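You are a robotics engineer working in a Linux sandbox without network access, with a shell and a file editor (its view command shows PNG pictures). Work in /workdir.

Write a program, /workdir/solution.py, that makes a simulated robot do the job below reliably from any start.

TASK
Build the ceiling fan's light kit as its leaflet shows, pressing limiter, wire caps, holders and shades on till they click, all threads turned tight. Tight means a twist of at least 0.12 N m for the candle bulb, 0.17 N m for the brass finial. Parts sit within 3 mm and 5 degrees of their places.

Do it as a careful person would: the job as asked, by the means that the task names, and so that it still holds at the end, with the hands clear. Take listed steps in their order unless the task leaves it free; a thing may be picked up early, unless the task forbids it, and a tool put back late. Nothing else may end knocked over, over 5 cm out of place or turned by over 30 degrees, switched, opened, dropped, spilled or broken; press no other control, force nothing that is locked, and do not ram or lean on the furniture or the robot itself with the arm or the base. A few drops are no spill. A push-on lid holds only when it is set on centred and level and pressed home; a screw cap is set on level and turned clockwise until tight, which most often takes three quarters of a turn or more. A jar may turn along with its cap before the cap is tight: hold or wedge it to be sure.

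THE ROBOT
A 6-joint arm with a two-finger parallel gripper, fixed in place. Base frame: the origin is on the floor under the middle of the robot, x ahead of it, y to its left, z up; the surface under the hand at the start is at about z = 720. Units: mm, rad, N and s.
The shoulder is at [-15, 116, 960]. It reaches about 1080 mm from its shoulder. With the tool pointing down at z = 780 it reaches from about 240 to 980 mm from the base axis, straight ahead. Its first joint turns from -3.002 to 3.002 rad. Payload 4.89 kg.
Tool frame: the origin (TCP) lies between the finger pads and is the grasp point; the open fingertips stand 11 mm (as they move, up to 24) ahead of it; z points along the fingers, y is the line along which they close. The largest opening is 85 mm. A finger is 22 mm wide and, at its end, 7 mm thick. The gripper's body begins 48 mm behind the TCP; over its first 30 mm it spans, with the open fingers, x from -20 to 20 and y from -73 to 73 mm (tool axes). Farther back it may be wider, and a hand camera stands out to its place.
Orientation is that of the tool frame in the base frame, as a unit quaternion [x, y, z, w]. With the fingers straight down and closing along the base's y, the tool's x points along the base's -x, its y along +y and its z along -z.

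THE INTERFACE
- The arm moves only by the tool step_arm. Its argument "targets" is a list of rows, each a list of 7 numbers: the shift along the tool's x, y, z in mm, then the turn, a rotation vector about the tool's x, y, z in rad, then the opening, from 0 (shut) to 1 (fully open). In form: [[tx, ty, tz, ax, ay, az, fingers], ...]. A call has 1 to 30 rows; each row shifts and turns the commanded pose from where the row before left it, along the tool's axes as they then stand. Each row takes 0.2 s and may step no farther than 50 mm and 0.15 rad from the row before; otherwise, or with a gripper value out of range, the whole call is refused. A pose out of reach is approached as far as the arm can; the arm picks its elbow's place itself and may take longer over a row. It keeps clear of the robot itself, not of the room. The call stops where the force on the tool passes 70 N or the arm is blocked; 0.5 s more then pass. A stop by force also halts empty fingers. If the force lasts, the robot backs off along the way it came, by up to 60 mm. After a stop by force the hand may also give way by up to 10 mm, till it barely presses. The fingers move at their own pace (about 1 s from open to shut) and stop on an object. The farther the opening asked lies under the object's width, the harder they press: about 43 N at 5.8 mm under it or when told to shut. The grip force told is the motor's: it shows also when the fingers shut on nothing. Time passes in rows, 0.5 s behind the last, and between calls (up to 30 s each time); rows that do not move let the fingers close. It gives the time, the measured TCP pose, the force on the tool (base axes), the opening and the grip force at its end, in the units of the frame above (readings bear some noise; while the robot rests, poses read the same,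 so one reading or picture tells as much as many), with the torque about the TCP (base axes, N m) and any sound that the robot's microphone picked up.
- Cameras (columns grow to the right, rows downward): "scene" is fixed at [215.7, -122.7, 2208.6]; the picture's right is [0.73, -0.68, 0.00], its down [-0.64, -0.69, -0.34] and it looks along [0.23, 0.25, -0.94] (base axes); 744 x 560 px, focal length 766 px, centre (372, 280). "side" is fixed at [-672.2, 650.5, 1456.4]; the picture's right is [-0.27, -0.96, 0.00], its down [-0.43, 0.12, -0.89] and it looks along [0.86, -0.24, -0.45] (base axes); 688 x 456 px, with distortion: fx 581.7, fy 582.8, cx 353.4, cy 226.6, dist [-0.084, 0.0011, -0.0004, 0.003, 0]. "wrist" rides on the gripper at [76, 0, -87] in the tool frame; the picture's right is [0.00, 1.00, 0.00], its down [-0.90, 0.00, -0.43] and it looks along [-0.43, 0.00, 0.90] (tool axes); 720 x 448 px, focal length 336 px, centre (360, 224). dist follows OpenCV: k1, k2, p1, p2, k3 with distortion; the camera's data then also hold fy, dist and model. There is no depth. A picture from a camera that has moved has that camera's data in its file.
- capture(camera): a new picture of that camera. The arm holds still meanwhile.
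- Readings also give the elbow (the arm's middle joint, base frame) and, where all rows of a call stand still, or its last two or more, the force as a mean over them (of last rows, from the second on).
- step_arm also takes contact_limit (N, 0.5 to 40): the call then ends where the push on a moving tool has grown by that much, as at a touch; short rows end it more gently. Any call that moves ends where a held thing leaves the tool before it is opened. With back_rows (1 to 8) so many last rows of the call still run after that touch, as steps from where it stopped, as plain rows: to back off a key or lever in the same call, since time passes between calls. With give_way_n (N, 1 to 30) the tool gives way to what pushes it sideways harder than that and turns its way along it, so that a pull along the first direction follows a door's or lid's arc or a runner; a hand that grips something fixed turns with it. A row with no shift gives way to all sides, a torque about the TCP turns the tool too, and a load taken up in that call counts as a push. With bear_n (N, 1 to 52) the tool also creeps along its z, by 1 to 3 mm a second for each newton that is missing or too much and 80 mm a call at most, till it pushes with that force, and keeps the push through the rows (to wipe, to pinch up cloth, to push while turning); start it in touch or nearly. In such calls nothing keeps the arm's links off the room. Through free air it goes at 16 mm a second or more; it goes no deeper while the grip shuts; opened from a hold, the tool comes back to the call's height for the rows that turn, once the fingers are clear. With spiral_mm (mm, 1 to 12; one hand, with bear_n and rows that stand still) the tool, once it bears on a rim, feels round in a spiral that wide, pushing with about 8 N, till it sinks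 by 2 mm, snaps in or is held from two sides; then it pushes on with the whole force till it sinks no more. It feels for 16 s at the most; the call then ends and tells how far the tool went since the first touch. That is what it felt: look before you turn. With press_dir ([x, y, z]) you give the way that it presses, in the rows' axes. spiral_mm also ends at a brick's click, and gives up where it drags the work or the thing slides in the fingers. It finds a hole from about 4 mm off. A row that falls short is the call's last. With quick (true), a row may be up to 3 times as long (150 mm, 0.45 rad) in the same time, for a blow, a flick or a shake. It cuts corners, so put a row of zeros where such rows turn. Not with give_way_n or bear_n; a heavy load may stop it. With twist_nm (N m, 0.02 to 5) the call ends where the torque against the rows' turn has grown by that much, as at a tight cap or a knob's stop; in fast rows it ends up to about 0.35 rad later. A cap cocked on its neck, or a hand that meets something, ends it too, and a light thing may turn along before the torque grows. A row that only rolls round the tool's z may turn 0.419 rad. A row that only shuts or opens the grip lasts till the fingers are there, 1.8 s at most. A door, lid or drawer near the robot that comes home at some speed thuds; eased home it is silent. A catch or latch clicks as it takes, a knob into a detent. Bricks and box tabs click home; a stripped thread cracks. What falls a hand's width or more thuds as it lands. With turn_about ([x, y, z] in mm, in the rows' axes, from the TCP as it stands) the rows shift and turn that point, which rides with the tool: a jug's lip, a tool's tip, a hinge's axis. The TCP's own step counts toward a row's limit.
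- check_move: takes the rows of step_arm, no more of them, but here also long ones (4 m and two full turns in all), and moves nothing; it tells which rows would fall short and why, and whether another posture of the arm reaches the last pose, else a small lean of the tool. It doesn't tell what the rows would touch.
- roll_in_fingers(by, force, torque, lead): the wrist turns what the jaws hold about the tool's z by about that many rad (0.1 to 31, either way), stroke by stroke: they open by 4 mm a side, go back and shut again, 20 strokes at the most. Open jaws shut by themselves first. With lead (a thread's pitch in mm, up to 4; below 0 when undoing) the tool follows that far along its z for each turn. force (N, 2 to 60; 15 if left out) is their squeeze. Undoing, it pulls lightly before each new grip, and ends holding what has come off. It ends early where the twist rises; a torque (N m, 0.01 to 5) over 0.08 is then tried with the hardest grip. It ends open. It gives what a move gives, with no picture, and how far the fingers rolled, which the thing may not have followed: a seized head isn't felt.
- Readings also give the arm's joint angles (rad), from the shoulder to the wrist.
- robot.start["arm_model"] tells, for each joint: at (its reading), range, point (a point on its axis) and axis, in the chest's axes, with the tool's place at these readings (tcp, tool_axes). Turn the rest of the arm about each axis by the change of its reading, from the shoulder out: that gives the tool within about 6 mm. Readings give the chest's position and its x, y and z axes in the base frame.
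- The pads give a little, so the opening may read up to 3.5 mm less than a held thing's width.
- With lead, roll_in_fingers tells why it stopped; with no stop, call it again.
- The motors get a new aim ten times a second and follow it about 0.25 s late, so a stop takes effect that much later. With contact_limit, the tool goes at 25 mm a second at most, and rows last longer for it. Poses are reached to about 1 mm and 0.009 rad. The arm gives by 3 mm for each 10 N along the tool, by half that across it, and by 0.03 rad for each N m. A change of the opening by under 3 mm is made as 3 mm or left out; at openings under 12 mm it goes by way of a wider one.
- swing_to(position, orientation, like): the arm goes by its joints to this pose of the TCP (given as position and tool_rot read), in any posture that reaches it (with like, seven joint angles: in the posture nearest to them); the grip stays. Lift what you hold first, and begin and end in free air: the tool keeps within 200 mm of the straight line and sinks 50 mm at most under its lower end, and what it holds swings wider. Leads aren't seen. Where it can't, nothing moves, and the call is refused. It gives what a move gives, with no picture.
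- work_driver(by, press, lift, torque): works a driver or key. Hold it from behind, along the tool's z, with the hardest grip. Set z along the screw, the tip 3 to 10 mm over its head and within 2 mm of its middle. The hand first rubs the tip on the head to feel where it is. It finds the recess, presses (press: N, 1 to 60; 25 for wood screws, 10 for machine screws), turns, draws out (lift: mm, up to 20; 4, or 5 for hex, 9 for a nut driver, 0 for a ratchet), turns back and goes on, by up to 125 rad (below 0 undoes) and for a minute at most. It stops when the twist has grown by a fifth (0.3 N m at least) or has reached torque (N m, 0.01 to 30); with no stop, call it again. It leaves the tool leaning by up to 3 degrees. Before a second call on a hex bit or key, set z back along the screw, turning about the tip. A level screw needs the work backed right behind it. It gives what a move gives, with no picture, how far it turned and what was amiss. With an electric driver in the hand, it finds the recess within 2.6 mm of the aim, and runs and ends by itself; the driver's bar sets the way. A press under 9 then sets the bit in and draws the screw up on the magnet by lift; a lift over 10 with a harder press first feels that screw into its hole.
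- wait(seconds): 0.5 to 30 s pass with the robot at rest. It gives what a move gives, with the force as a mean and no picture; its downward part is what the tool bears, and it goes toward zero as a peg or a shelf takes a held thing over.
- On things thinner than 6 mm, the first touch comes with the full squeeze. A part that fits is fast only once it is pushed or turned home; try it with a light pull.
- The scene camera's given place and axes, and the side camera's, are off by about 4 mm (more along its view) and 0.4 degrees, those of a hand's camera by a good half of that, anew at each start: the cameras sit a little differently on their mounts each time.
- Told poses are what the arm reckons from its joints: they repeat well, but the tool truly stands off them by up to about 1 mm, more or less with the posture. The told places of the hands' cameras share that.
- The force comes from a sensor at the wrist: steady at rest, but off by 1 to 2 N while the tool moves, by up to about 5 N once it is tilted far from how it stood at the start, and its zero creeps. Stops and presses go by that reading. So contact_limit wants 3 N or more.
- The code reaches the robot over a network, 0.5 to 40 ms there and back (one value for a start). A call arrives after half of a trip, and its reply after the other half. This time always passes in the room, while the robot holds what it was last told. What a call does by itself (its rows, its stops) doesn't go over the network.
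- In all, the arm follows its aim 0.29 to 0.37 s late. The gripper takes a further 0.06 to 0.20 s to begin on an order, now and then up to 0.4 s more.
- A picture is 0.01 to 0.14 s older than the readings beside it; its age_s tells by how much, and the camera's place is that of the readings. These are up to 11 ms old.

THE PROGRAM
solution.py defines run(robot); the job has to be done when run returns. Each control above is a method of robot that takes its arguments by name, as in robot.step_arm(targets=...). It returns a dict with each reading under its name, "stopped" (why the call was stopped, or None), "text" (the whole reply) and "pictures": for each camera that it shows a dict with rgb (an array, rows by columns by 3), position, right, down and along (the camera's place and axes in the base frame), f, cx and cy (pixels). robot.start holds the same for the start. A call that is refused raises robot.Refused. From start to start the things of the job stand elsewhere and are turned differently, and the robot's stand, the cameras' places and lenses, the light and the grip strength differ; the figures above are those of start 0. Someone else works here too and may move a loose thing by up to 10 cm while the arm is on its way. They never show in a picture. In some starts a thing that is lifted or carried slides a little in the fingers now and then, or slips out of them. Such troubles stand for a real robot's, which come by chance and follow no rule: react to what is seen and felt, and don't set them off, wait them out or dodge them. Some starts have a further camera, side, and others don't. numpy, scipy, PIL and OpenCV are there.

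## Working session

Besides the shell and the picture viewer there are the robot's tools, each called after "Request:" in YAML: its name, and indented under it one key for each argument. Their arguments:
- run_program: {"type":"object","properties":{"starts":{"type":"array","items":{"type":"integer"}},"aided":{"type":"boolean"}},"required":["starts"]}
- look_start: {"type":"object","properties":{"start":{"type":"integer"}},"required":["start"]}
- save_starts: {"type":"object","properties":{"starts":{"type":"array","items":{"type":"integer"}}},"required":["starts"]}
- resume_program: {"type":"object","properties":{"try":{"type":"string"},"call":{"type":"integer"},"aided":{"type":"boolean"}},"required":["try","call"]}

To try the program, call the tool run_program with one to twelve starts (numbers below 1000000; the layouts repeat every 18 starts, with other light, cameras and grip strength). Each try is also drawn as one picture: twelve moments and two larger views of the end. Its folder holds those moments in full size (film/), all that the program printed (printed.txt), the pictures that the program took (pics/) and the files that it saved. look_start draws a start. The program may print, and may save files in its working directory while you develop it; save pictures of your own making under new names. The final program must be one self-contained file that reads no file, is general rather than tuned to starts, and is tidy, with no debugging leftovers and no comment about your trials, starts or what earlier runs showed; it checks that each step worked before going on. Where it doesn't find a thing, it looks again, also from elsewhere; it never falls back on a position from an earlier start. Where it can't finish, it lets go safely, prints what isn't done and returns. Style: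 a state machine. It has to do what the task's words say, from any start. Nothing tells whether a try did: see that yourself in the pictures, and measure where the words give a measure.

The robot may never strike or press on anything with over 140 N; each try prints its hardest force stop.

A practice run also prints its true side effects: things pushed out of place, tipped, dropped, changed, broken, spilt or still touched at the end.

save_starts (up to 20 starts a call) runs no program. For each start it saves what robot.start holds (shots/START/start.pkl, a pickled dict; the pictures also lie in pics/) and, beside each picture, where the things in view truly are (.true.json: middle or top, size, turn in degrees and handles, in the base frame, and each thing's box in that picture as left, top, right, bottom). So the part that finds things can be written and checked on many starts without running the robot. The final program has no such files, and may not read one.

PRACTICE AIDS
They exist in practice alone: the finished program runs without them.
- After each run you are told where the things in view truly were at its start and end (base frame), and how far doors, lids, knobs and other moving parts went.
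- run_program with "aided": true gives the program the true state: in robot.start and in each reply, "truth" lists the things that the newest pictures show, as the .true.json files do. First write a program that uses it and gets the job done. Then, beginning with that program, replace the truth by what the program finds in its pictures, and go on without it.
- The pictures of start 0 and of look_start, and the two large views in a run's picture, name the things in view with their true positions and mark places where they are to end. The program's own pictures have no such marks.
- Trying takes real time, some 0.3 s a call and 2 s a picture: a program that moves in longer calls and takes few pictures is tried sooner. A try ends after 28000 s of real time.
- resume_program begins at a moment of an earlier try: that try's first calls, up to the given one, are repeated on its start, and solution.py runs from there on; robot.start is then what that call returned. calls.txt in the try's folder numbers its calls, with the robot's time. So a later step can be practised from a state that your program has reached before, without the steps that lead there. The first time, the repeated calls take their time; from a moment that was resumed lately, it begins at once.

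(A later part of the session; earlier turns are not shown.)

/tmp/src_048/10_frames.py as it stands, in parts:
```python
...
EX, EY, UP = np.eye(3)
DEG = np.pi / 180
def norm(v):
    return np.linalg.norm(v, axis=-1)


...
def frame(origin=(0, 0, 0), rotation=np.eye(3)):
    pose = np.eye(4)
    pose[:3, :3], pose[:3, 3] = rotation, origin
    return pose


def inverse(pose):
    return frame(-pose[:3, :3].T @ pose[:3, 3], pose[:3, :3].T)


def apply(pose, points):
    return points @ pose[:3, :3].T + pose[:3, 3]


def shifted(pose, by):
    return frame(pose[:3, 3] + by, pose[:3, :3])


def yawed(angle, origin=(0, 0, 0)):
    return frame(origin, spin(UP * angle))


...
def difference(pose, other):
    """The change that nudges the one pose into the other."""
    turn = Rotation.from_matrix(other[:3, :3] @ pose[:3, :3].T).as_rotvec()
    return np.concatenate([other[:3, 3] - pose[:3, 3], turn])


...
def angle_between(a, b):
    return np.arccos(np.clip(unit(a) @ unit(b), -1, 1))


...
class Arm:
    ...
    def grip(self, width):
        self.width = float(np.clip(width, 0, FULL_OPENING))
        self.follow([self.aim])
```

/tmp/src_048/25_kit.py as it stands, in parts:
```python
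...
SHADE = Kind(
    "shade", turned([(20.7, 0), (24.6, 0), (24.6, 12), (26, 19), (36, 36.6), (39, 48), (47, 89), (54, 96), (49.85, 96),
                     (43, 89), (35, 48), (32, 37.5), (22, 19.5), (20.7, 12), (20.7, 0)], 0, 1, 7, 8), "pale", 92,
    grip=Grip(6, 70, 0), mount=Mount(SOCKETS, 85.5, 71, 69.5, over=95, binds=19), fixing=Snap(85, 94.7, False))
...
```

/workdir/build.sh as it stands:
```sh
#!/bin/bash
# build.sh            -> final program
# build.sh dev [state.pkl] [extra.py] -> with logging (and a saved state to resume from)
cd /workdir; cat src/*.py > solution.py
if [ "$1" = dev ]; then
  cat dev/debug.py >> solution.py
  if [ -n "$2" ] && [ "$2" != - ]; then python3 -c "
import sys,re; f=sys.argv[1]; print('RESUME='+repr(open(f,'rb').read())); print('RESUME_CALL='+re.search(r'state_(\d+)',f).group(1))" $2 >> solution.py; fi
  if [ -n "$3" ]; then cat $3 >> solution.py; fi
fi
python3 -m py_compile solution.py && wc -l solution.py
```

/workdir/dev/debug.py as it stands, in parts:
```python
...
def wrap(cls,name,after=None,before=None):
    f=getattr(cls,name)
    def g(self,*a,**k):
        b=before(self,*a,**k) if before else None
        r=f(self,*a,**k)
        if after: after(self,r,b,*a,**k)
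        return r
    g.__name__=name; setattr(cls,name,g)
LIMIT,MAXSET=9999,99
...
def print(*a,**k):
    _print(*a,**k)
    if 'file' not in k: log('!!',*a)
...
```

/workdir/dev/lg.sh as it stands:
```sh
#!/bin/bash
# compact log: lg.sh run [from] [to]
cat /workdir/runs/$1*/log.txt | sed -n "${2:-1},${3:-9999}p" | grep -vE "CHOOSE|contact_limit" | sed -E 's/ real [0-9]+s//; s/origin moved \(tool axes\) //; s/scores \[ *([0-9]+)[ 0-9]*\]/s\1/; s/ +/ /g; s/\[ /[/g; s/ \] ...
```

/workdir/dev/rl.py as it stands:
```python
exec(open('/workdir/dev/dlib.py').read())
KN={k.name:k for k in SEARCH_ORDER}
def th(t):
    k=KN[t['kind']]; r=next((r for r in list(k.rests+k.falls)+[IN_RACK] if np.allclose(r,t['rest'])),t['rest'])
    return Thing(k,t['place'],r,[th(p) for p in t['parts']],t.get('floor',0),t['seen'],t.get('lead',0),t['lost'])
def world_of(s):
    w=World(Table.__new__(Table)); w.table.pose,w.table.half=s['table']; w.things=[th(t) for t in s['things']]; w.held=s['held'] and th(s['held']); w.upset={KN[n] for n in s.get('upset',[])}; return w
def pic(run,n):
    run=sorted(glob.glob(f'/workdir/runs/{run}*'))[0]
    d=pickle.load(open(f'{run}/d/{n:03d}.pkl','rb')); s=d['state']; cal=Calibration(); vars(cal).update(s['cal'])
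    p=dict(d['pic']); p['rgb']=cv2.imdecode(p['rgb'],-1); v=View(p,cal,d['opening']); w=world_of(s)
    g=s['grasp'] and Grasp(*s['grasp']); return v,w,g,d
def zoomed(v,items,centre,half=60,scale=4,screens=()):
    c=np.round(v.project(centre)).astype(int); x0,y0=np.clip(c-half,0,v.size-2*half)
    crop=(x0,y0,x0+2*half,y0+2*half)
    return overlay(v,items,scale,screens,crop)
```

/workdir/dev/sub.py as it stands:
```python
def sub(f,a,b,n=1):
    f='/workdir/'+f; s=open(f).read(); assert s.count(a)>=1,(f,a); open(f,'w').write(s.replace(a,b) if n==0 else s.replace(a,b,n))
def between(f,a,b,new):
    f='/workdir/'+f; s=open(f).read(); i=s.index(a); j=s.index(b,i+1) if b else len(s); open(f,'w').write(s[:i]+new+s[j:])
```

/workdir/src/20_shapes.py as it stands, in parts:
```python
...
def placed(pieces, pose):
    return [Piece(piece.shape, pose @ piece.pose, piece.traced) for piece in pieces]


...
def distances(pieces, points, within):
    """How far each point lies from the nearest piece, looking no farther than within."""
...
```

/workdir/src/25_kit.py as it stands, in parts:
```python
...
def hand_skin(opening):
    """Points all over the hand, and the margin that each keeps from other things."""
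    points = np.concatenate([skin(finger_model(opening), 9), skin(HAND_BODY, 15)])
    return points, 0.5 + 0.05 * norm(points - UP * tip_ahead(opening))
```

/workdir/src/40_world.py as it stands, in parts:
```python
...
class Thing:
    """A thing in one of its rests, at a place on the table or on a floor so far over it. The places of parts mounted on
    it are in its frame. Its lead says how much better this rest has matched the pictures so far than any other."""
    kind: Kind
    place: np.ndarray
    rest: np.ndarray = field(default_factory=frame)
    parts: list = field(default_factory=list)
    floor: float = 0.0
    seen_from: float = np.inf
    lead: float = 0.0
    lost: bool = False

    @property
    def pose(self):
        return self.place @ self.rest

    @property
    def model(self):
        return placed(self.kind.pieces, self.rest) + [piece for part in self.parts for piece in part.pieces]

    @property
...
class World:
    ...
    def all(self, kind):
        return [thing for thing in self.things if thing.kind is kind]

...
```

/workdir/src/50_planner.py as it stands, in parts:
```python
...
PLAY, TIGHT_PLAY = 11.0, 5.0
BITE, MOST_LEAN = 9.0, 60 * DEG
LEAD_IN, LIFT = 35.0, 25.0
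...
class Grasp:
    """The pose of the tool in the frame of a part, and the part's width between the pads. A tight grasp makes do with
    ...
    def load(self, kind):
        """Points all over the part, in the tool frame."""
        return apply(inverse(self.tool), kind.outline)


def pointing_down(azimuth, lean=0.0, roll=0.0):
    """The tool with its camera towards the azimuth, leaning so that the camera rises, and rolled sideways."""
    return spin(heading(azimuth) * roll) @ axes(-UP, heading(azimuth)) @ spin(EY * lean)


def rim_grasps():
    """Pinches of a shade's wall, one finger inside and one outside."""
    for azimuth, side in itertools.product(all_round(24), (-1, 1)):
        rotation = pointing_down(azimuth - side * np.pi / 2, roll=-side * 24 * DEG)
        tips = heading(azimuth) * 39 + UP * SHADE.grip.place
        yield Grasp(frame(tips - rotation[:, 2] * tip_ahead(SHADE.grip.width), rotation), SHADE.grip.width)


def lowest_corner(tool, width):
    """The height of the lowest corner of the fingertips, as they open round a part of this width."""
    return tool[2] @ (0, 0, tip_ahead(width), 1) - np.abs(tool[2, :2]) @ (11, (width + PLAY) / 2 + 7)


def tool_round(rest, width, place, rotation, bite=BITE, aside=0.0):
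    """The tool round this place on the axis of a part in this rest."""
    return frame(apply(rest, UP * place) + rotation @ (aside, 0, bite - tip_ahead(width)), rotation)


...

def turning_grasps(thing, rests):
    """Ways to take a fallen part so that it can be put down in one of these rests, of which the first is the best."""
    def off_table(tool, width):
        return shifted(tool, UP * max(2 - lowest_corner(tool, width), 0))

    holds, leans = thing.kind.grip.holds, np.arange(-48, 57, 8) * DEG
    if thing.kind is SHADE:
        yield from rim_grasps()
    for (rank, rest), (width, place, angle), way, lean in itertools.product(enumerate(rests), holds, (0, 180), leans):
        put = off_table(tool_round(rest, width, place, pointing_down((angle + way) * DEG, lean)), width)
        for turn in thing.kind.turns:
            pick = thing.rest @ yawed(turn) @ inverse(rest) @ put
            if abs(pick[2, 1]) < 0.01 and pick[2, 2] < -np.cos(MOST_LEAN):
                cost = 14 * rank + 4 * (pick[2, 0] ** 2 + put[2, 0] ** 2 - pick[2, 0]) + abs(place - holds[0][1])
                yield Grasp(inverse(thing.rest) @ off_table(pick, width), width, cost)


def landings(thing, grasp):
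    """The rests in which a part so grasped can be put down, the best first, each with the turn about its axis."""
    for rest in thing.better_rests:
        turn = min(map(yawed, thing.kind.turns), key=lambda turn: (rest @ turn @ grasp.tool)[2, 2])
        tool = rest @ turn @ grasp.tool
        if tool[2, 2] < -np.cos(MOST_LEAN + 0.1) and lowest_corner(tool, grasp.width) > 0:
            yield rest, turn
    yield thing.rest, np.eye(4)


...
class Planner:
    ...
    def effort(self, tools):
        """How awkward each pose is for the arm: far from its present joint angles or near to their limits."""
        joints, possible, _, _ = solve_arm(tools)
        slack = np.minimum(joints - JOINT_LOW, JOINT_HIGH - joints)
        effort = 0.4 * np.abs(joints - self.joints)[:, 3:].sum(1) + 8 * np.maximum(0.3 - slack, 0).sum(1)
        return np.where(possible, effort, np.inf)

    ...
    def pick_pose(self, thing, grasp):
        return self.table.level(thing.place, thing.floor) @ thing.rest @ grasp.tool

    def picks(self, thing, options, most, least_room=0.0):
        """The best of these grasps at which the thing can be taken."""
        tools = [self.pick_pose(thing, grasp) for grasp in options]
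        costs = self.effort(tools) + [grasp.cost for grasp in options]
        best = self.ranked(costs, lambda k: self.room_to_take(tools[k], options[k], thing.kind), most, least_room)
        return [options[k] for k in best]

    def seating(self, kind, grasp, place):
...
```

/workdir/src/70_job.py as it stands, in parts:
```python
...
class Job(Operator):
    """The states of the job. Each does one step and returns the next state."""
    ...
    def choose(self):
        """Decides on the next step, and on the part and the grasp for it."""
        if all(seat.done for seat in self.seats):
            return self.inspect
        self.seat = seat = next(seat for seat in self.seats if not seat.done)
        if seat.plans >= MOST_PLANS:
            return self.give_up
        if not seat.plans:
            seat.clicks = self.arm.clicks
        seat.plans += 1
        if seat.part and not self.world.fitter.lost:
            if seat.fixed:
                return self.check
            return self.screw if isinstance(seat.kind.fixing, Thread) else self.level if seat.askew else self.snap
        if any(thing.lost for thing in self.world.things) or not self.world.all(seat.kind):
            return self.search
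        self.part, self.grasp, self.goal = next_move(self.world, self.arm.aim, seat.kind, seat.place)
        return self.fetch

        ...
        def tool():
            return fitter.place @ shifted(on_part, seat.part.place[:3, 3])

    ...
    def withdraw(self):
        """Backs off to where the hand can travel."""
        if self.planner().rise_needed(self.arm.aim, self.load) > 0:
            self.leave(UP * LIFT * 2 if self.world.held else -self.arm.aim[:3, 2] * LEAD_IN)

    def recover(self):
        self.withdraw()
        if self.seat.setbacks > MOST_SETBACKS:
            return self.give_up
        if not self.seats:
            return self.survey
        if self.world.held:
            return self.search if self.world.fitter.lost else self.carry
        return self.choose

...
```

```bash
cd /workdir && cat > dev/up.py <<'E'
LIMIT=9000; MAXSET=6
_rs=restore
def restore(j,d):
    _rs(j,d); j.world.upset|={t.kind for t in j.world.things if t.lost}
    j.dropped=next((t for t in j.world.things if t.lost),None)
E
cat > dev/one.py <<'E'
_ck=Job.check
def _check1(j):
    r=_ck(j)
    if j.seat.done: raise DevStop
    return r
_check1.__name__='check'; Job.check=_check1
E
cat dev/up.py dev/one.py > /tmp/x.py; ./build.sh dev runs/049_start41/state_668.pkl /tmp/x.py; W=170 dev/lg.sh 049_start47 359 400 | grep -v "saw fitter"
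```

```text
2344 solution.py
c675 p130 part off home [0.3 0.2 4.1] tilt 15.2 102 0.47 204 
c681 p131 feel short 8.1 F [0.3, -0.1, 2.5]
c687 p132 part off home [0.5 -0.5 6.6] tilt 14.6 102 0.6 217 
c687 p132 LEVEL holder
c690 p133 part off home [0.4 -0.7 6.9] tilt 14.6 102 0.7 193 
c696 p134 feel short 1.4 F [0.8, -0.7, 1.3]
c702 p135 part off home [-0.4 0.1 5.1] tilt 10.6 102 0.5 234 
c702 p135 SNAP holder
c705 p136 part off home [0.4 0.7 4.] tilt 9.6 102 0.54 221 
c712 p137 LEVEL holder
c715 p138 part off home [0.2 -0.4 5.2] tilt 10.3 102 0.53 216 
c721 p139 feel short 0.4 F [0.2, 0.0, 2.5]
c727 p140 part off home [0.5 0. 11.] tilt 8.9 102 0.51 221 
c727 p140 SNAP holder
c730 p141 part off home [0.5 -0.2 6.1] tilt 7.0 102 0.57 223 
c737 p142 feel short 5.7 F [0.1, 0.1, 2.2]
c738 p142 {'bear_n': 24} [443.5, 209.3, 817.7] F [-4.1, 2.2, 21.0] o 24.3 
c739 p142 {'bear_n': 32} [443.2, 209.0, 813.2] F [-6.1, 0.8, 33.3] o 25.0 heard: snap
c742 p142 CHECK holder
c746 p143 part off home [-0.3 0.3 2.5] tilt 0.3 6 0.51 173 
c746 p143 plan bulb [871.2 -99.1 738.3] seat w 34 lean 26
```

Request:
resume_program:
  try: "049_start41"
  call: 668
  aided: false

```text
start 41: the program ran to its end; ended at 1531 s after 50 calls; force stops 0; side effects: none; picture: runs/050_start41/film.png
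truly, at the start (base frame, mm): fan light fitter middle [548.0, 281.0, 791.0], turned 57.0 degrees; hub cover middle [809.0, 106.0, 747.0], turned -51.0 degrees; shade holder middle [378.0, 155.0, 730.0], turned -54.0 degrees; candle bulb middle [410.0, 72.0, 738.0], turned -133.0 degrees; glass shade middle [205.0, 598.0, 768.0], turned -128.0 degrees; shade holder middle [528.0, 10.0, 730.0], turned -72.0 degrees; candle bulb middle [732.0, 201.0, 738.0], turned 42.0 degrees; glass shade middle [363.0, 536.0, 768.0], turned 113.0 degrees; shade holder middle [597.0, -73.0, 730.0], turned 114.0 degrees; candle bulb middle [687.0, -142.0, 738.0], turned 63.0 degrees; glass shade middle [300.0, 322.0, 768.0], turned -42.0 degrees; shade holder middle [871.0, -48.0, 730.0], turned -129.0 degrees; candle bulb middle [754.0, -215.0, 738.0], turned -174.0 degrees; glass shade middle [179.0, 415.0, 768.0], turned -111.0 degrees; wire cap middle [415.0, 451.0, 727.0], turned 131.0 degrees; wire cap middle [438.0, 402.0, 727.0], turned -71.0 degrees
truly, at the end (base frame, mm): fan light fitter middle [548.0, 282.0, 791.0], turned 56.0 degrees; hub cover middle [548.0, 282.0, 821.0], turned -39.0 degrees; shade holder middle [658.0, 304.0, 796.0], turned -95.0 degrees; candle bulb middle [438.0, 260.0, 848.0], turned -78.0 degrees; glass shade middle [205.0, 598.0, 768.0], turned -128.0 degrees; shade holder middle [526.0, 392.0, 796.0], turned -4.0 degrees; candle bulb middle [658.0, 304.0, 848.0], turned -27.0 degrees; glass shade middle [658.0, 304.0, 838.0], turned -9.0 degrees; shade holder middle [570.0, 172.0, 796.0], turned -10.0 degrees; candle bulb middle [526.0, 392.0, 848.0], turned -159.0 degrees; glass shade middle [332.0, 381.0, 758.0], turned 0.0 degrees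; shade holder middle [438.0, 260.0, 796.0], turned 176.0 degrees; candle bulb middle [570.0, 172.0, 848.0], turned -116.0 degrees; glass shade middle [179.0, 415.0, 768.0], turned -111.0 degrees; wire cap middle [521.0, 276.0, 807.0], turned -119.0 degrees; wire cap middle [553.0, 255.0, 807.0], turned -55.0 degrees
dev stop
```

```bash
cd /workdir && W=170 dev/lg.sh 050_start41 | head -30; ls runs/050_start41/state*; cat dev/t23.py | head -30
```

```text
c668 p0 SEARCH shade
c676 p2 plan shade [363.9 535.5 767.6] seat tilt 0 w 6 lean 24
c676 p2 FETCH shade
c679 p3 saw shade [0.2 0.7 0.4 0.3 0.3 3.6] score 0.77 n430 
c682 p4 saw shade [0.1 -0.2 -0.1 0. 0 2.8] score 0.78 n388 
c685 p4 feel short 0.6 F [0.3, 1.6, -0.3]
c688 p4 CARRY shade
c691 p4 in hand: [0.1 -0.3 0.6 0.2 0.5 -0.7] still 0.71 slid 0.71 369 
c691 p5 saw fitter [-0.7 -1.1 0.2 0 0.5 0] score 0.66 n340 
c693 p5 INSERT shade
c694 p5 in hand: [0 0. 0. 0 0 0] still 0.71 slid 0.71 368 
c694 p6 saw fitter [-0.3 0 -0.2 0.1 0.1 0.1] score 0.66 n307 
c700 p6 feel short 7.9 F [1.5, 0.3, -0.6]
c703 p6 SNAP shade
c706 p7 saw fitter [1. -0.3 -0.4 -0.1 -0.6 -0.2] score 0.66 n1169 
c706 p7 part off home [-0.1 -0.2 1.5] tilt 0.1 6 0.75 400 
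c709 p8 saw fitter [-0.4 0.1 0 0 0. 0] score 0.64 n1037 
c711 p8 feel short 5.8 F [0.4, 0.8, 0.7]
c712 p8 {'bear_n': 24} [658.0, 303.7, 890.8] F [-1.2, 1.4, 21.1] o 87.1 heard: snap
c715 p8 {} [657.3, 303.1, 916.6] F [0.2, 0.7, -1.4] o 84.8 stopped in row 3: the held thing left the tool; the commanded pose is now the measured one
c716 p8 CHECK shade
c718 p9 saw fitter [-0.3 -0.3 -0.3 0 0.3 0.1] score 0.64 n1202 
c718 p9 part off home [0.1 -0.4 1.4] tilt 0.3 6 0.78 361 
c718 p9 END real 1398
runs/050_start41/state_668.pkl
runs/050_start41/state_675.pkl
runs/050_start41/state_703.pkl
exec(open('/workdir/dev/rl.py').read())
run=sys.argv[1]; ims=[]
for n in map(int,sys.argv[3:]):
    v,w,g,d=pic(run,n); k=float(sys.argv[2]); ims.append(cv2.resize(v.rgb[90:400,190:530,::-1],None,fx=k,fy=k,interpolation=cv2.INTER_CUBIC))
tile(ims,3)
```

```bash
cd /workdir && python3 - <<'E'
exec(open('/workdir/dev/rl.py').read())
np.set_printoptions(precision=1,suppress=True)
w=world_of(pickle.load(open('runs/050_start41/state_703.pkl','rb')))
for t in w.things: print(t.kind.name,t.middle,round(angle_between(t.rest[:3,2],UP)/DEG),t.lost,round(t.lead,2))
E
cat > /tmp/x.py <<'E'
LIMIT=9000; MAXSET=6
_rs=restore
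def restore(j,d):
    _rs(j,d); j.world.things=[t for t in j.world.things]
_nm=next_move
def next_move(world,start,kind,place):
    for t in world.all(kind): t.hid=t.lost; t.lost=t.lost or (not t.better_rests and any(q.better_rests for q in world.all(kind)))
    try: return _nm(world,start,kind,place)
    finally:
        for t in world.all(kind): t.lost=t.hid
E
./build.sh dev runs/050_start41/state_675.pkl dev/x.py
```

```text
leaflet [664.4 554.1 849.3] 0 False 0.0
fitter [548.9 280.8 791.5] 0 False 0.0
shade [205.8 597.  767.9] 0 False 0.0
shade [180.1 415.5 768.5] 0 False 0.0
rack [635.1  24.9 730.6] 0 False 0.0
shade [332.8 380.5 756.9] 73 False 0.2
2334 solution.py
```

```bash
cd /workdir && cat > dev/fallfirst.py <<'E'
_nm=next_move
def next_move(world,start,kind,place):
    ts=world.all(kind); CUR.setdefault('fav',None)
    fav=[t for t in ts if t.better_rests] or [t for t in ts if CUR.get('parked') is t]
    for t in ts: t.hid=t.lost; t.lost=t.lost or bool(fav and t not in fav)
    try: return _nm(world,start,kind,place)
    finally:
        for t in ts: t.lost=t.hid
wrap(Job,'park',after=lambda j,r,b:CUR.update(parked=j.world.things[-1]))
E
cat dev/up.py dev/one.py dev/fallfirst.py > /tmp/x.py; ./build.sh dev runs/049_start41/state_668.pkl /tmp/x.py
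```

```text
2353 solution.py
```

Request:
resume_program:
  try: "049_start41"
  call: 668
  aided: false

```text
start 41: the program ran to its end; ended at 1565 s after 56 calls; force stops 0; side effects: none; picture: runs/051_start41/film.png
truly, at the start (base frame, mm): fan light fitter middle [548.0, 281.0, 791.0], turned 57.0 degrees; hub cover middle [809.0, 106.0, 747.0], turned -51.0 degrees; shade holder middle [378.0, 155.0, 730.0], turned -54.0 degrees; candle bulb middle [410.0, 72.0, 738.0], turned -133.0 degrees; glass shade middle [205.0, 598.0, 768.0], turned -128.0 degrees; shade holder middle [528.0, 10.0, 730.0], turned -72.0 degrees; candle bulb middle [732.0, 201.0, 738.0], turned 42.0 degrees; glass shade middle [363.0, 536.0, 768.0], turned 113.0 degrees; shade holder middle [597.0, -73.0, 730.0], turned 114.0 degrees; candle bulb middle [687.0, -142.0, 738.0], turned 63.0 degrees; glass shade middle [300.0, 322.0, 768.0], turned -42.0 degrees; shade holder middle [871.0, -48.0, 730.0], turned -129.0 degrees; candle bulb middle [754.0, -215.0, 738.0], turned -174.0 degrees; glass shade middle [179.0, 415.0, 768.0], turned -111.0 degrees; wire cap middle [415.0, 451.0, 727.0], turned 131.0 degrees; wire cap middle [438.0, 402.0, 727.0], turned -71.0 degrees
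truly, at the end (base frame, mm): fan light fitter middle [548.0, 282.0, 791.0], turned 56.0 degrees; hub cover middle [548.0, 282.0, 821.0], turned -39.0 degrees; shade holder middle [658.0, 304.0, 796.0], turned -95.0 degrees; candle bulb middle [438.0, 260.0, 848.0], turned -78.0 degrees; glass shade middle [205.0, 598.0, 768.0], turned -128.0 degrees; shade holder middle [526.0, 392.0, 796.0], turned -4.0 degrees; candle bulb middle [658.0, 304.0, 848.0], turned -27.0 degrees; glass shade middle [363.0, 536.0, 768.0], turned 113.0 degrees; shade holder middle [570.0, 172.0, 796.0], turned -10.0 degrees; candle bulb middle [526.0, 392.0, 848.0], turned -159.0 degrees; glass shade middle [332.0, 388.0, 757.0], turned -1.0 degrees; shade holder middle [438.0, 260.0, 796.0], turned 176.0 degrees; candle bulb middle [570.0, 172.0, 848.0], turned -116.0 degrees; glass shade middle [179.0, 415.0, 768.0], turned -111.0 degrees; brass finial middle [548.0, 282.0, 865.0], turned 169.0 degrees; light kit leaflet middle [670.0, 560.0, 853.0], turned -38.0 degrees
shade: something is in the way of the hand
shade: something is in the way of the hand
shade: something is in the way of the hand
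shade: something is in the way of the hand
shade: something is in the way of the hand
shade: something is in the way of the hand
shade: something is in the way of the hand
dev stop
```

```bash
cd /workdir && W=210 dev/lg.sh 051_start41 | head -60; grep contact_limit runs/051_start41/log.txt | cut -c1-250 | head
```

```text
c668 p0 SEARCH shade
c676 p2 plan shade [332.8 380.4 756.8] handy tilt 73 w 49 lean 32
c676 p2 FETCH shade
c679 p3 saw shade [-0.3 -0.8 1.2 -0.8 -0.1 -0.3] score 0.77 n319 
c682 p3 !! shade: something is in the way of the hand
c682 p3 RECOVER shade
c684 p3 plan shade [332.4 380.1 758.] handy tilt 73 w 49 lean 33
c684 p3 FETCH shade
c686 p4 saw shade [-0.4 0.9 -0.7 -0.5 0 1.3] score 0.75 n319 
c689 p4 !! shade: something is in the way of the hand
c689 p4 RECOVER shade
c691 p4 plan shade [332. 381.4 757.3] handy tilt 73 w 49 lean 34
c691 p4 FETCH shade
c693 p5 saw shade [0.1 1. 0.1 0. 0. -0.1] score 0.74 n319 
c696 p5 !! shade: something is in the way of the hand
c696 p5 RECOVER shade
c698 p5 plan shade [332.1 382.5 757.4] handy tilt 73 w 49 lean 34
c698 p5 FETCH shade
c700 p6 saw shade [0.2 0.8 0. 0. 0. -0.2] score 0.77 n318 
c703 p6 !! shade: something is in the way of the hand
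c703 p6 RECOVER shade
c705 p6 plan shade [332.2 383.3 757.4] handy tilt 73 w 49 lean 34
c705 p6 FETCH shade
c707 p7 saw shade [-0.6 1. 0. 0 0 -0.1] score 0.75 n319 
c710 p7 !! shade: something is in the way of the hand
c710 p7 RECOVER shade
c712 p7 plan shade [331.6 384.3 757.5] handy tilt 73 w 49 lean 34
c712 p7 FETCH shade
c714 p8 saw shade [0.5 0.8 0 -0.1 0 0] score 0.75 n320 
c717 p8 !! shade: something is in the way of the hand
c717 p8 RECOVER shade
c719 p8 plan shade [332.1 385.1 757.4] handy tilt 73 w 49 lean 34
c719 p8 FETCH shade
c721 p9 saw shade [0.4 1.5 -0.1 0.1 0. -0.2] score 0.76 n320 
c724 p9 !! shade: something is in the way of the hand
c724 p9 RECOVER shade
c724 p9 DEV STOP
c724 p9 END real 70
[1486s c682 p3]    step_arm {'contact_limit': 6} [332.3, 374.8, 796.7] F [-0.3, 0.5, 0.7] o 60.3 stopped in row 16: the force on the tool changed by as much as was asked; 
[1498s c689 p4]    step_arm {'contact_limit': 6} [332.6, 375.5, 796.6] F [-0.2, 1.7, 0.0] o 60.3 stopped in row 16: the force on the tool changed by as much as was asked; 
[1510s c696 p5]    step_arm {'contact_limit': 6} [332.8, 376.8, 797.0] F [0.2, 1.5, -0.3] o 60.1 stopped in row 15: the force on the tool changed by as much as was asked; 
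[1522s c703 p6]    step_arm {'contact_limit': 6} [332.3, 377.8, 797.1] F [-0.6, 0.7, 0.7] o 60.3 stopped in row 15: the force on the tool changed by as much as was asked; 
[1535s c710 p7]    step_arm {'contact_limit': 6} [332.6, 378.7, 796.8] F [-0.2, 1.0, 0.1] o 60.3 stopped in row 15: the force on the tool changed by as much as was asked; 
[1547s c717 p8]    step_arm {'contact_limit': 6} [333.3, 379.2, 796.2] F [-0.3, 0.7, 1.6] o 60.3 stopped in row 16: the force on the tool changed by as much as was asked; 
[1559s c724 p9]    step_arm {'contact_limit': 6} [332.8, 380.1, 796.6] F [0.0, 1.4, -0.3] o 60.1 stopped in row 16: the force on the tool changed by as much as was asked; 
```

View /workdir/runs/051_start41/film.png

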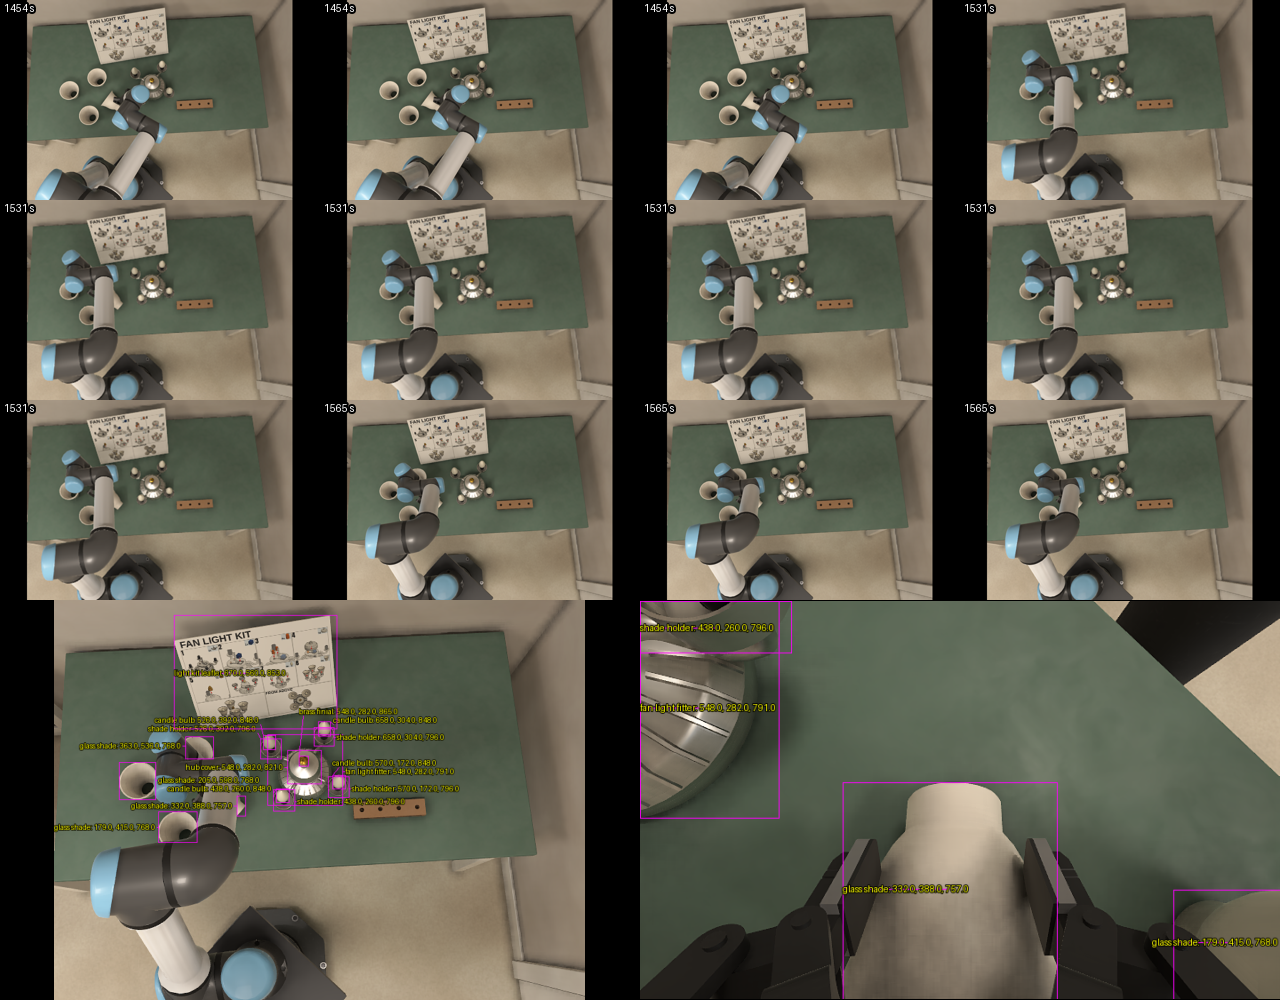

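```bash
cd /workdir
cat > /tmp/e.py <<'E'
exec(open('dev/sub.py').read())
f='src/50_planner.py'
between(f,'def turning_grasps(thing, rests):','def landings(','''def clears(pieces, tool, width):
    """Whether the open hand can come to this pose, and leave it, without touching the part that it is to hold."""
    near = shifted(tool, -tool[:3, 2] * LEAD_IN)
    poses = between(near, tool, 18) + [shifted(near, UP * rise) for rise in (0, 30, 60)]
    points = np.concatenate([apply(pose, hand_skin(round(width + PLAY))[0]) for pose in poses])
    return distances(pieces, points, 2).min() >= 2


def turning_grasps(thing, rests):
    """Ways to take a fallen part so that it can be put down in one of these rests, of which the first is the best."""
    def off_table(tool, width):
        return shifted(tool, UP * max(2 - lowest_corner(tool, width), 0))

    holds, leans = thing.kind.grip.holds, np.arange(-48, 57, 8) * DEG
    if thing.kind is SHADE:
        yield from rim_grasps()
    for (rank, rest), (width, place, angle), way, lean in itertools.product(enumerate(rests), holds, (0, 180), leans):
        put = off_table(tool_round(rest, width, place, pointing_down((angle + way) * DEG, lean)), width)
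        for turn in thing.kind.turns:
            pick = thing.rest @ yawed(turn) @ inverse(rest) @ put
            if abs(pick[2, 1]) < 0.01 and pick[2, 2] < -np.cos(MOST_LEAN) \\
                    and clears(thing.model, pick, width) and clears(placed(thing.kind.pieces, rest), put, width):
                cost = 14 * rank + 4 * (pick[2, 0] ** 2 + put[2, 0] ** 2 - pick[2, 0]) + abs(place - holds[0][1])
                yield Grasp(inverse(thing.rest) @ off_table(pick, width), width, cost)


''')
sub(f,'''        if tool[2, 2] < -np.cos(MOST_LEAN + 0.1) and lowest_corner(tool, grasp.width) > 0:
''','''        if tool[2, 2] < -np.cos(MOST_LEAN + 0.1) and lowest_corner(tool, grasp.width) > 0 \\
                and clears(placed(thing.kind.pieces, rest), tool, grasp.width):
''')
sub(f,'''        """The best of these grasps at which the thing can be taken."""
''','''        """The best of these grasps at which the thing can be taken; those like one that failed are the last choice."""
''')
sub(f,'''        costs = self.effort(tools) + [grasp.cost for grasp in options]
''','''        costs = self.effort(tools) + [grasp.cost for grasp in options]
        for failed in thing.failed:
            costs += [6 * np.exp(-(norm(difference(failed, grasp.tool)[3:]) / 0.4) ** 2) for grasp in options]
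''')
sub(f,'''        tools = [self.pick_pose(thing, grasp) for grasp in options]
''','''        if not options:
            return []
        tools = [self.pick_pose(thing, grasp) for grasp in options]
''')
f='src/40_world.py'
sub(f,'''    lost: bool = False
''','''    lost: bool = False
    failed: tuple = ()
''')
sub(f,'''    it are in its frame. Its lead says how much better this rest has matched the pictures so far than any other."""''',
'''    it are in its frame. Its lead says how much better this rest has matched the pictures so far than any other. It
    remembers the poses of the tool at which it could not be taken."""''')
f='src/70_job.py'
sub(f,'''    def recover(self):
        self.withdraw()
''','''    def recover(self):
        if self.part in self.world.things:
            self.part.failed, self.part = self.part.failed + (self.grasp.tool,), None
        self.withdraw()
''')
sub(f,'''        self.part, self.grasp, self.goal = next_move(''','''        self.part = None
        self.part, self.grasp, self.goal = next_move(''')
E
python3 /tmp/e.py; sed -i 's/^        self.part = None$//;' /dev/null; grep -n "def effort" -A7 src/50_planner.py | head -3; grep -n "self.part\b" src/*.py; cat dev/crop.py | head -30
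(timeout 500 python3 dev/t55.py 0 18 > /tmp/a.txt 2>&1 & timeout 500 python3 dev/t55.py 18 36 > /tmp/b.txt 2>&1; wait; cat /tmp/a.txt /tmp/b.txt)
```

```text
235:    def effort(self, tools):
236-        """How awkward each pose is for the arm: far from its present joint angles or near to their limits."""
237-        joints, possible, _, _ = solve_arm(tools)
src/70_job.py:36:        self.part = self.goal = self.seat_pose = None
src/70_job.py:155:        self.part = None
src/70_job.py:156:        self.part, self.grasp, self.goal = next_move(self.world, self.arm.aim, seat.kind, seat.place)
src/70_job.py:161:        part, grasp, rest = self.part, self.grasp, self.part.rest
src/70_job.py:394:        if self.part in self.world.things:
src/70_job.py:395:            self.part.failed, self.part = self.part.failed + (self.grasp.tool,), None
# crop.py run:pic:x,y,z[:half] ... -> v/m.png (raw crops round a point)
exec(open('/workdir/dev/rl.py').read())
ims=[]
for a in sys.argv[1:]:
    run,n,p,*h=a.split(':'); v,w,g,d=pic(run,int(n)); half=int(h[0]) if h else 50
    c=np.array([float(x) for x in p.split(',')]) if ',' in p else next(t for t in w.things if t.kind.name.endswith(p)).middle
    im=zoomed(v,[],c,half,max(200//half,1)); im=cv2.resize(im,(400,400)); cv2.putText(im,f'{run} {n}',(4,14),0,0.5,(0,255,255)); ims.append(im)
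while len(ims)%3: ims.append(ims[0]*0)
cv2.imwrite('/workdir/v/m.png',np.vstack([np.hstack(ims[i:i+3]) for i in range(0,len(ims),3)]))
0 limiter 0 s [h iter 90>0 w24 lean 42>-48] seat
1 limiter 1 s [h iter 90>0 w18 lean 58>-32] seat
2 wire cap 6 s [h  cap 180>96 w14 lean 36>-48] seat
3 finial 1 s [h nial 114>90 w24 lean 16>-8] seat
4 finial 7 s [h nial 180>90 w24 lean 50>-40] seat
5 holder 1 s [h lder 91>0 w58 lean 51>-40] seat
6 holder 7 s [h lder 180>91 w58 lean 41>-48] [h lder 91>0 w58 lean -35>56] seat
7 shade 0 s [h hade 73>0 w6 lean 57>-24] seat
8 shade 2 s [h hade 180>73 w49 lean 59>-48] [h hade 73>0 w6 lean -53>-24] seat
9 limiter 2 s [h iter 90>90 w24 lean -16>-16] [h iter 90>0 w24 lean 42>-48] seat
10 limiter 2 s [h iter 90>90 w18 lean 16>16] [h iter 90>0 w18 lean 42>-48] seat
11 wire cap 7 s [h  cap 180>96 w14 lean 44>-40] seat
12 finial 2 s [h nial 114>114 w34 lean 8>8] [h nial 114>90 w24 lean 24>0] seat
13 finial 7 s [h nial 180>90 w24 lean 58>-32] seat
14 holder 5 s [h lder 91>0 w58 lean -35>56] seat
15 holder 7 s [h lder 180>91 w58 lean 41>-48] [h lder 91>0 w58 lean -35>56] seat
16 shade 1 s [h hade 73>73 w49 lean 16>16] [h hade 73>0 w6 lean -50>24] seat
17 shade 2 s [h hade 180>73 w49 lean 59>-48] [h hade 73>0 w6 lean -50>-24] seat
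18 limiter 2 s [h iter 90>90 w18 lean 24>24] [h iter 90>0 w24 lean 50>-40] seat
19 limiter 1 s [h iter 90>90 w18 lean 50>-40] [h iter 90>0 w24 lean -34>56] seat
20 wire cap 6 s [h  cap 180>96 w14 lean 36>-48] seat
21 finial 1 s [h nial 114>90 w24 lean 16>-8] seat
22 finial 7 s [h nial 180>90 w24 lean 42>-48] seat
23 holder 1 s [h lder 91>0 w58 lean 51>-40] seat
24 holder 6 s [h lder 180>91 w58 lean 49>-40] [h lder 91>0 w58 lean -35>56] seat
25 shade 1 s [h hade 73>0 w6 lean 50>24] seat
26 shade 2 s [h hade 180>73 w49 lean 59>-48] [h hade 73>0 w6 lean 63>24] seat
27 limiter 0 s [h iter 90>0 w24 lean 50>-40] seat
28 limiter 1 s [h iter 90>0 w18 lean 42>-48] seat
29 wire cap 6 s [h  cap 180>96 w14 lean 60>-24] seat
30 finial 1 s [h nial 114>90 w24 lean 48>24] seat
31 finial 9 s [h nial 180>90 w24 lean 42>-48] seat
32 holder 1 s [h lder 91>0 w58 lean 51>-40] seat
33 holder 6 s [h lder 180>91 w58 lean 49>-40] [h lder 91>0 w58 lean -35>56] seat
34 shade 1 s [h hade 73>0 w6 lean 63>-24] seat
35 shade 2 s [h hade 180>73 w49 lean 59>-48] [h hade 73>0 w6 lean 49>-24] seatsed: couldn't edit /dev/null: not a regular file
```

```bash
cd /workdir && python3 - <<'E'
exec(open('dev/sub.py').read())
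sub('src/70_job.py','        self.part = None\n        self.part, self.grasp','        self.part, self.grasp')
E
cat dev/up.py dev/one.py dev/fallfirst.py > /tmp/x.py; ./build.sh dev runs/049_start41/state_668.pkl /tmp/x.py; python3 dev/t23.py 049_start47 1.2 119 122 124 130 134 141
```

```text
2371 solution.py
```

Request:
resume_program:
  try: "049_start41"
  call: 668
  aided: false

```text
start 41: the program ran to its end; ended at 1641 s after 103 calls; force stops 0; side effects: none; picture: runs/052_start41/film.png
truly, at the start (base frame, mm): fan light fitter middle [548.0, 281.0, 791.0], turned 57.0 degrees; hub cover middle [809.0, 106.0, 747.0], turned -51.0 degrees; shade holder middle [378.0, 155.0, 730.0], turned -54.0 degrees; candle bulb middle [410.0, 72.0, 738.0], turned -133.0 degrees; glass shade middle [205.0, 598.0, 768.0], turned -128.0 degrees; shade holder middle [528.0, 10.0, 730.0], turned -72.0 degrees; candle bulb middle [732.0, 201.0, 738.0], turned 42.0 degrees; glass shade middle [363.0, 536.0, 768.0], turned 113.0 degrees; shade holder middle [597.0, -73.0, 730.0], turned 114.0 degrees; candle bulb middle [687.0, -142.0, 738.0], turned 63.0 degrees; glass shade middle [300.0, 322.0, 768.0], turned -42.0 degrees; shade holder middle [871.0, -48.0, 730.0], turned -129.0 degrees; candle bulb middle [754.0, -215.0, 738.0], turned -174.0 degrees; glass shade middle [179.0, 415.0, 768.0], turned -111.0 degrees; wire cap middle [415.0, 451.0, 727.0], turned 131.0 degrees; wire cap middle [438.0, 402.0, 727.0], turned -71.0 degrees
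truly, at the end (base frame, mm): fan light fitter middle [548.0, 282.0, 791.0], turned 56.0 degrees; hub cover middle [548.0, 281.0, 821.0], turned -39.0 degrees; shade holder middle [658.0, 304.0, 796.0], turned -95.0 degrees; candle bulb middle [438.0, 261.0, 848.0], turned -79.0 degrees; glass shade middle [205.0, 598.0, 768.0], turned -128.0 degrees; shade holder middle [527.0, 392.0, 796.0], turned -4.0 degrees; candle bulb middle [658.0, 304.0, 848.0], turned -27.0 degrees; glass shade middle [363.0, 536.0, 768.0], turned 113.0 degrees; shade holder middle [570.0, 172.0, 796.0], turned -10.0 degrees; candle bulb middle [527.0, 392.0, 848.0], turned -159.0 degrees; glass shade middle [658.0, 304.0, 838.0], turned 174.0 degrees; shade holder middle [438.0, 261.0, 796.0], turned 176.0 degrees; candle bulb middle [570.0, 172.0, 848.0], turned -116.0 degrees; glass shade middle [179.0, 415.0, 768.0], turned -111.0 degrees; brass finial middle [548.0, 282.0, 865.0], turned 169.0 degrees; light kit leaflet middle [670.0, 560.0, 853.0], turned -38.0 degrees
dev stop
```

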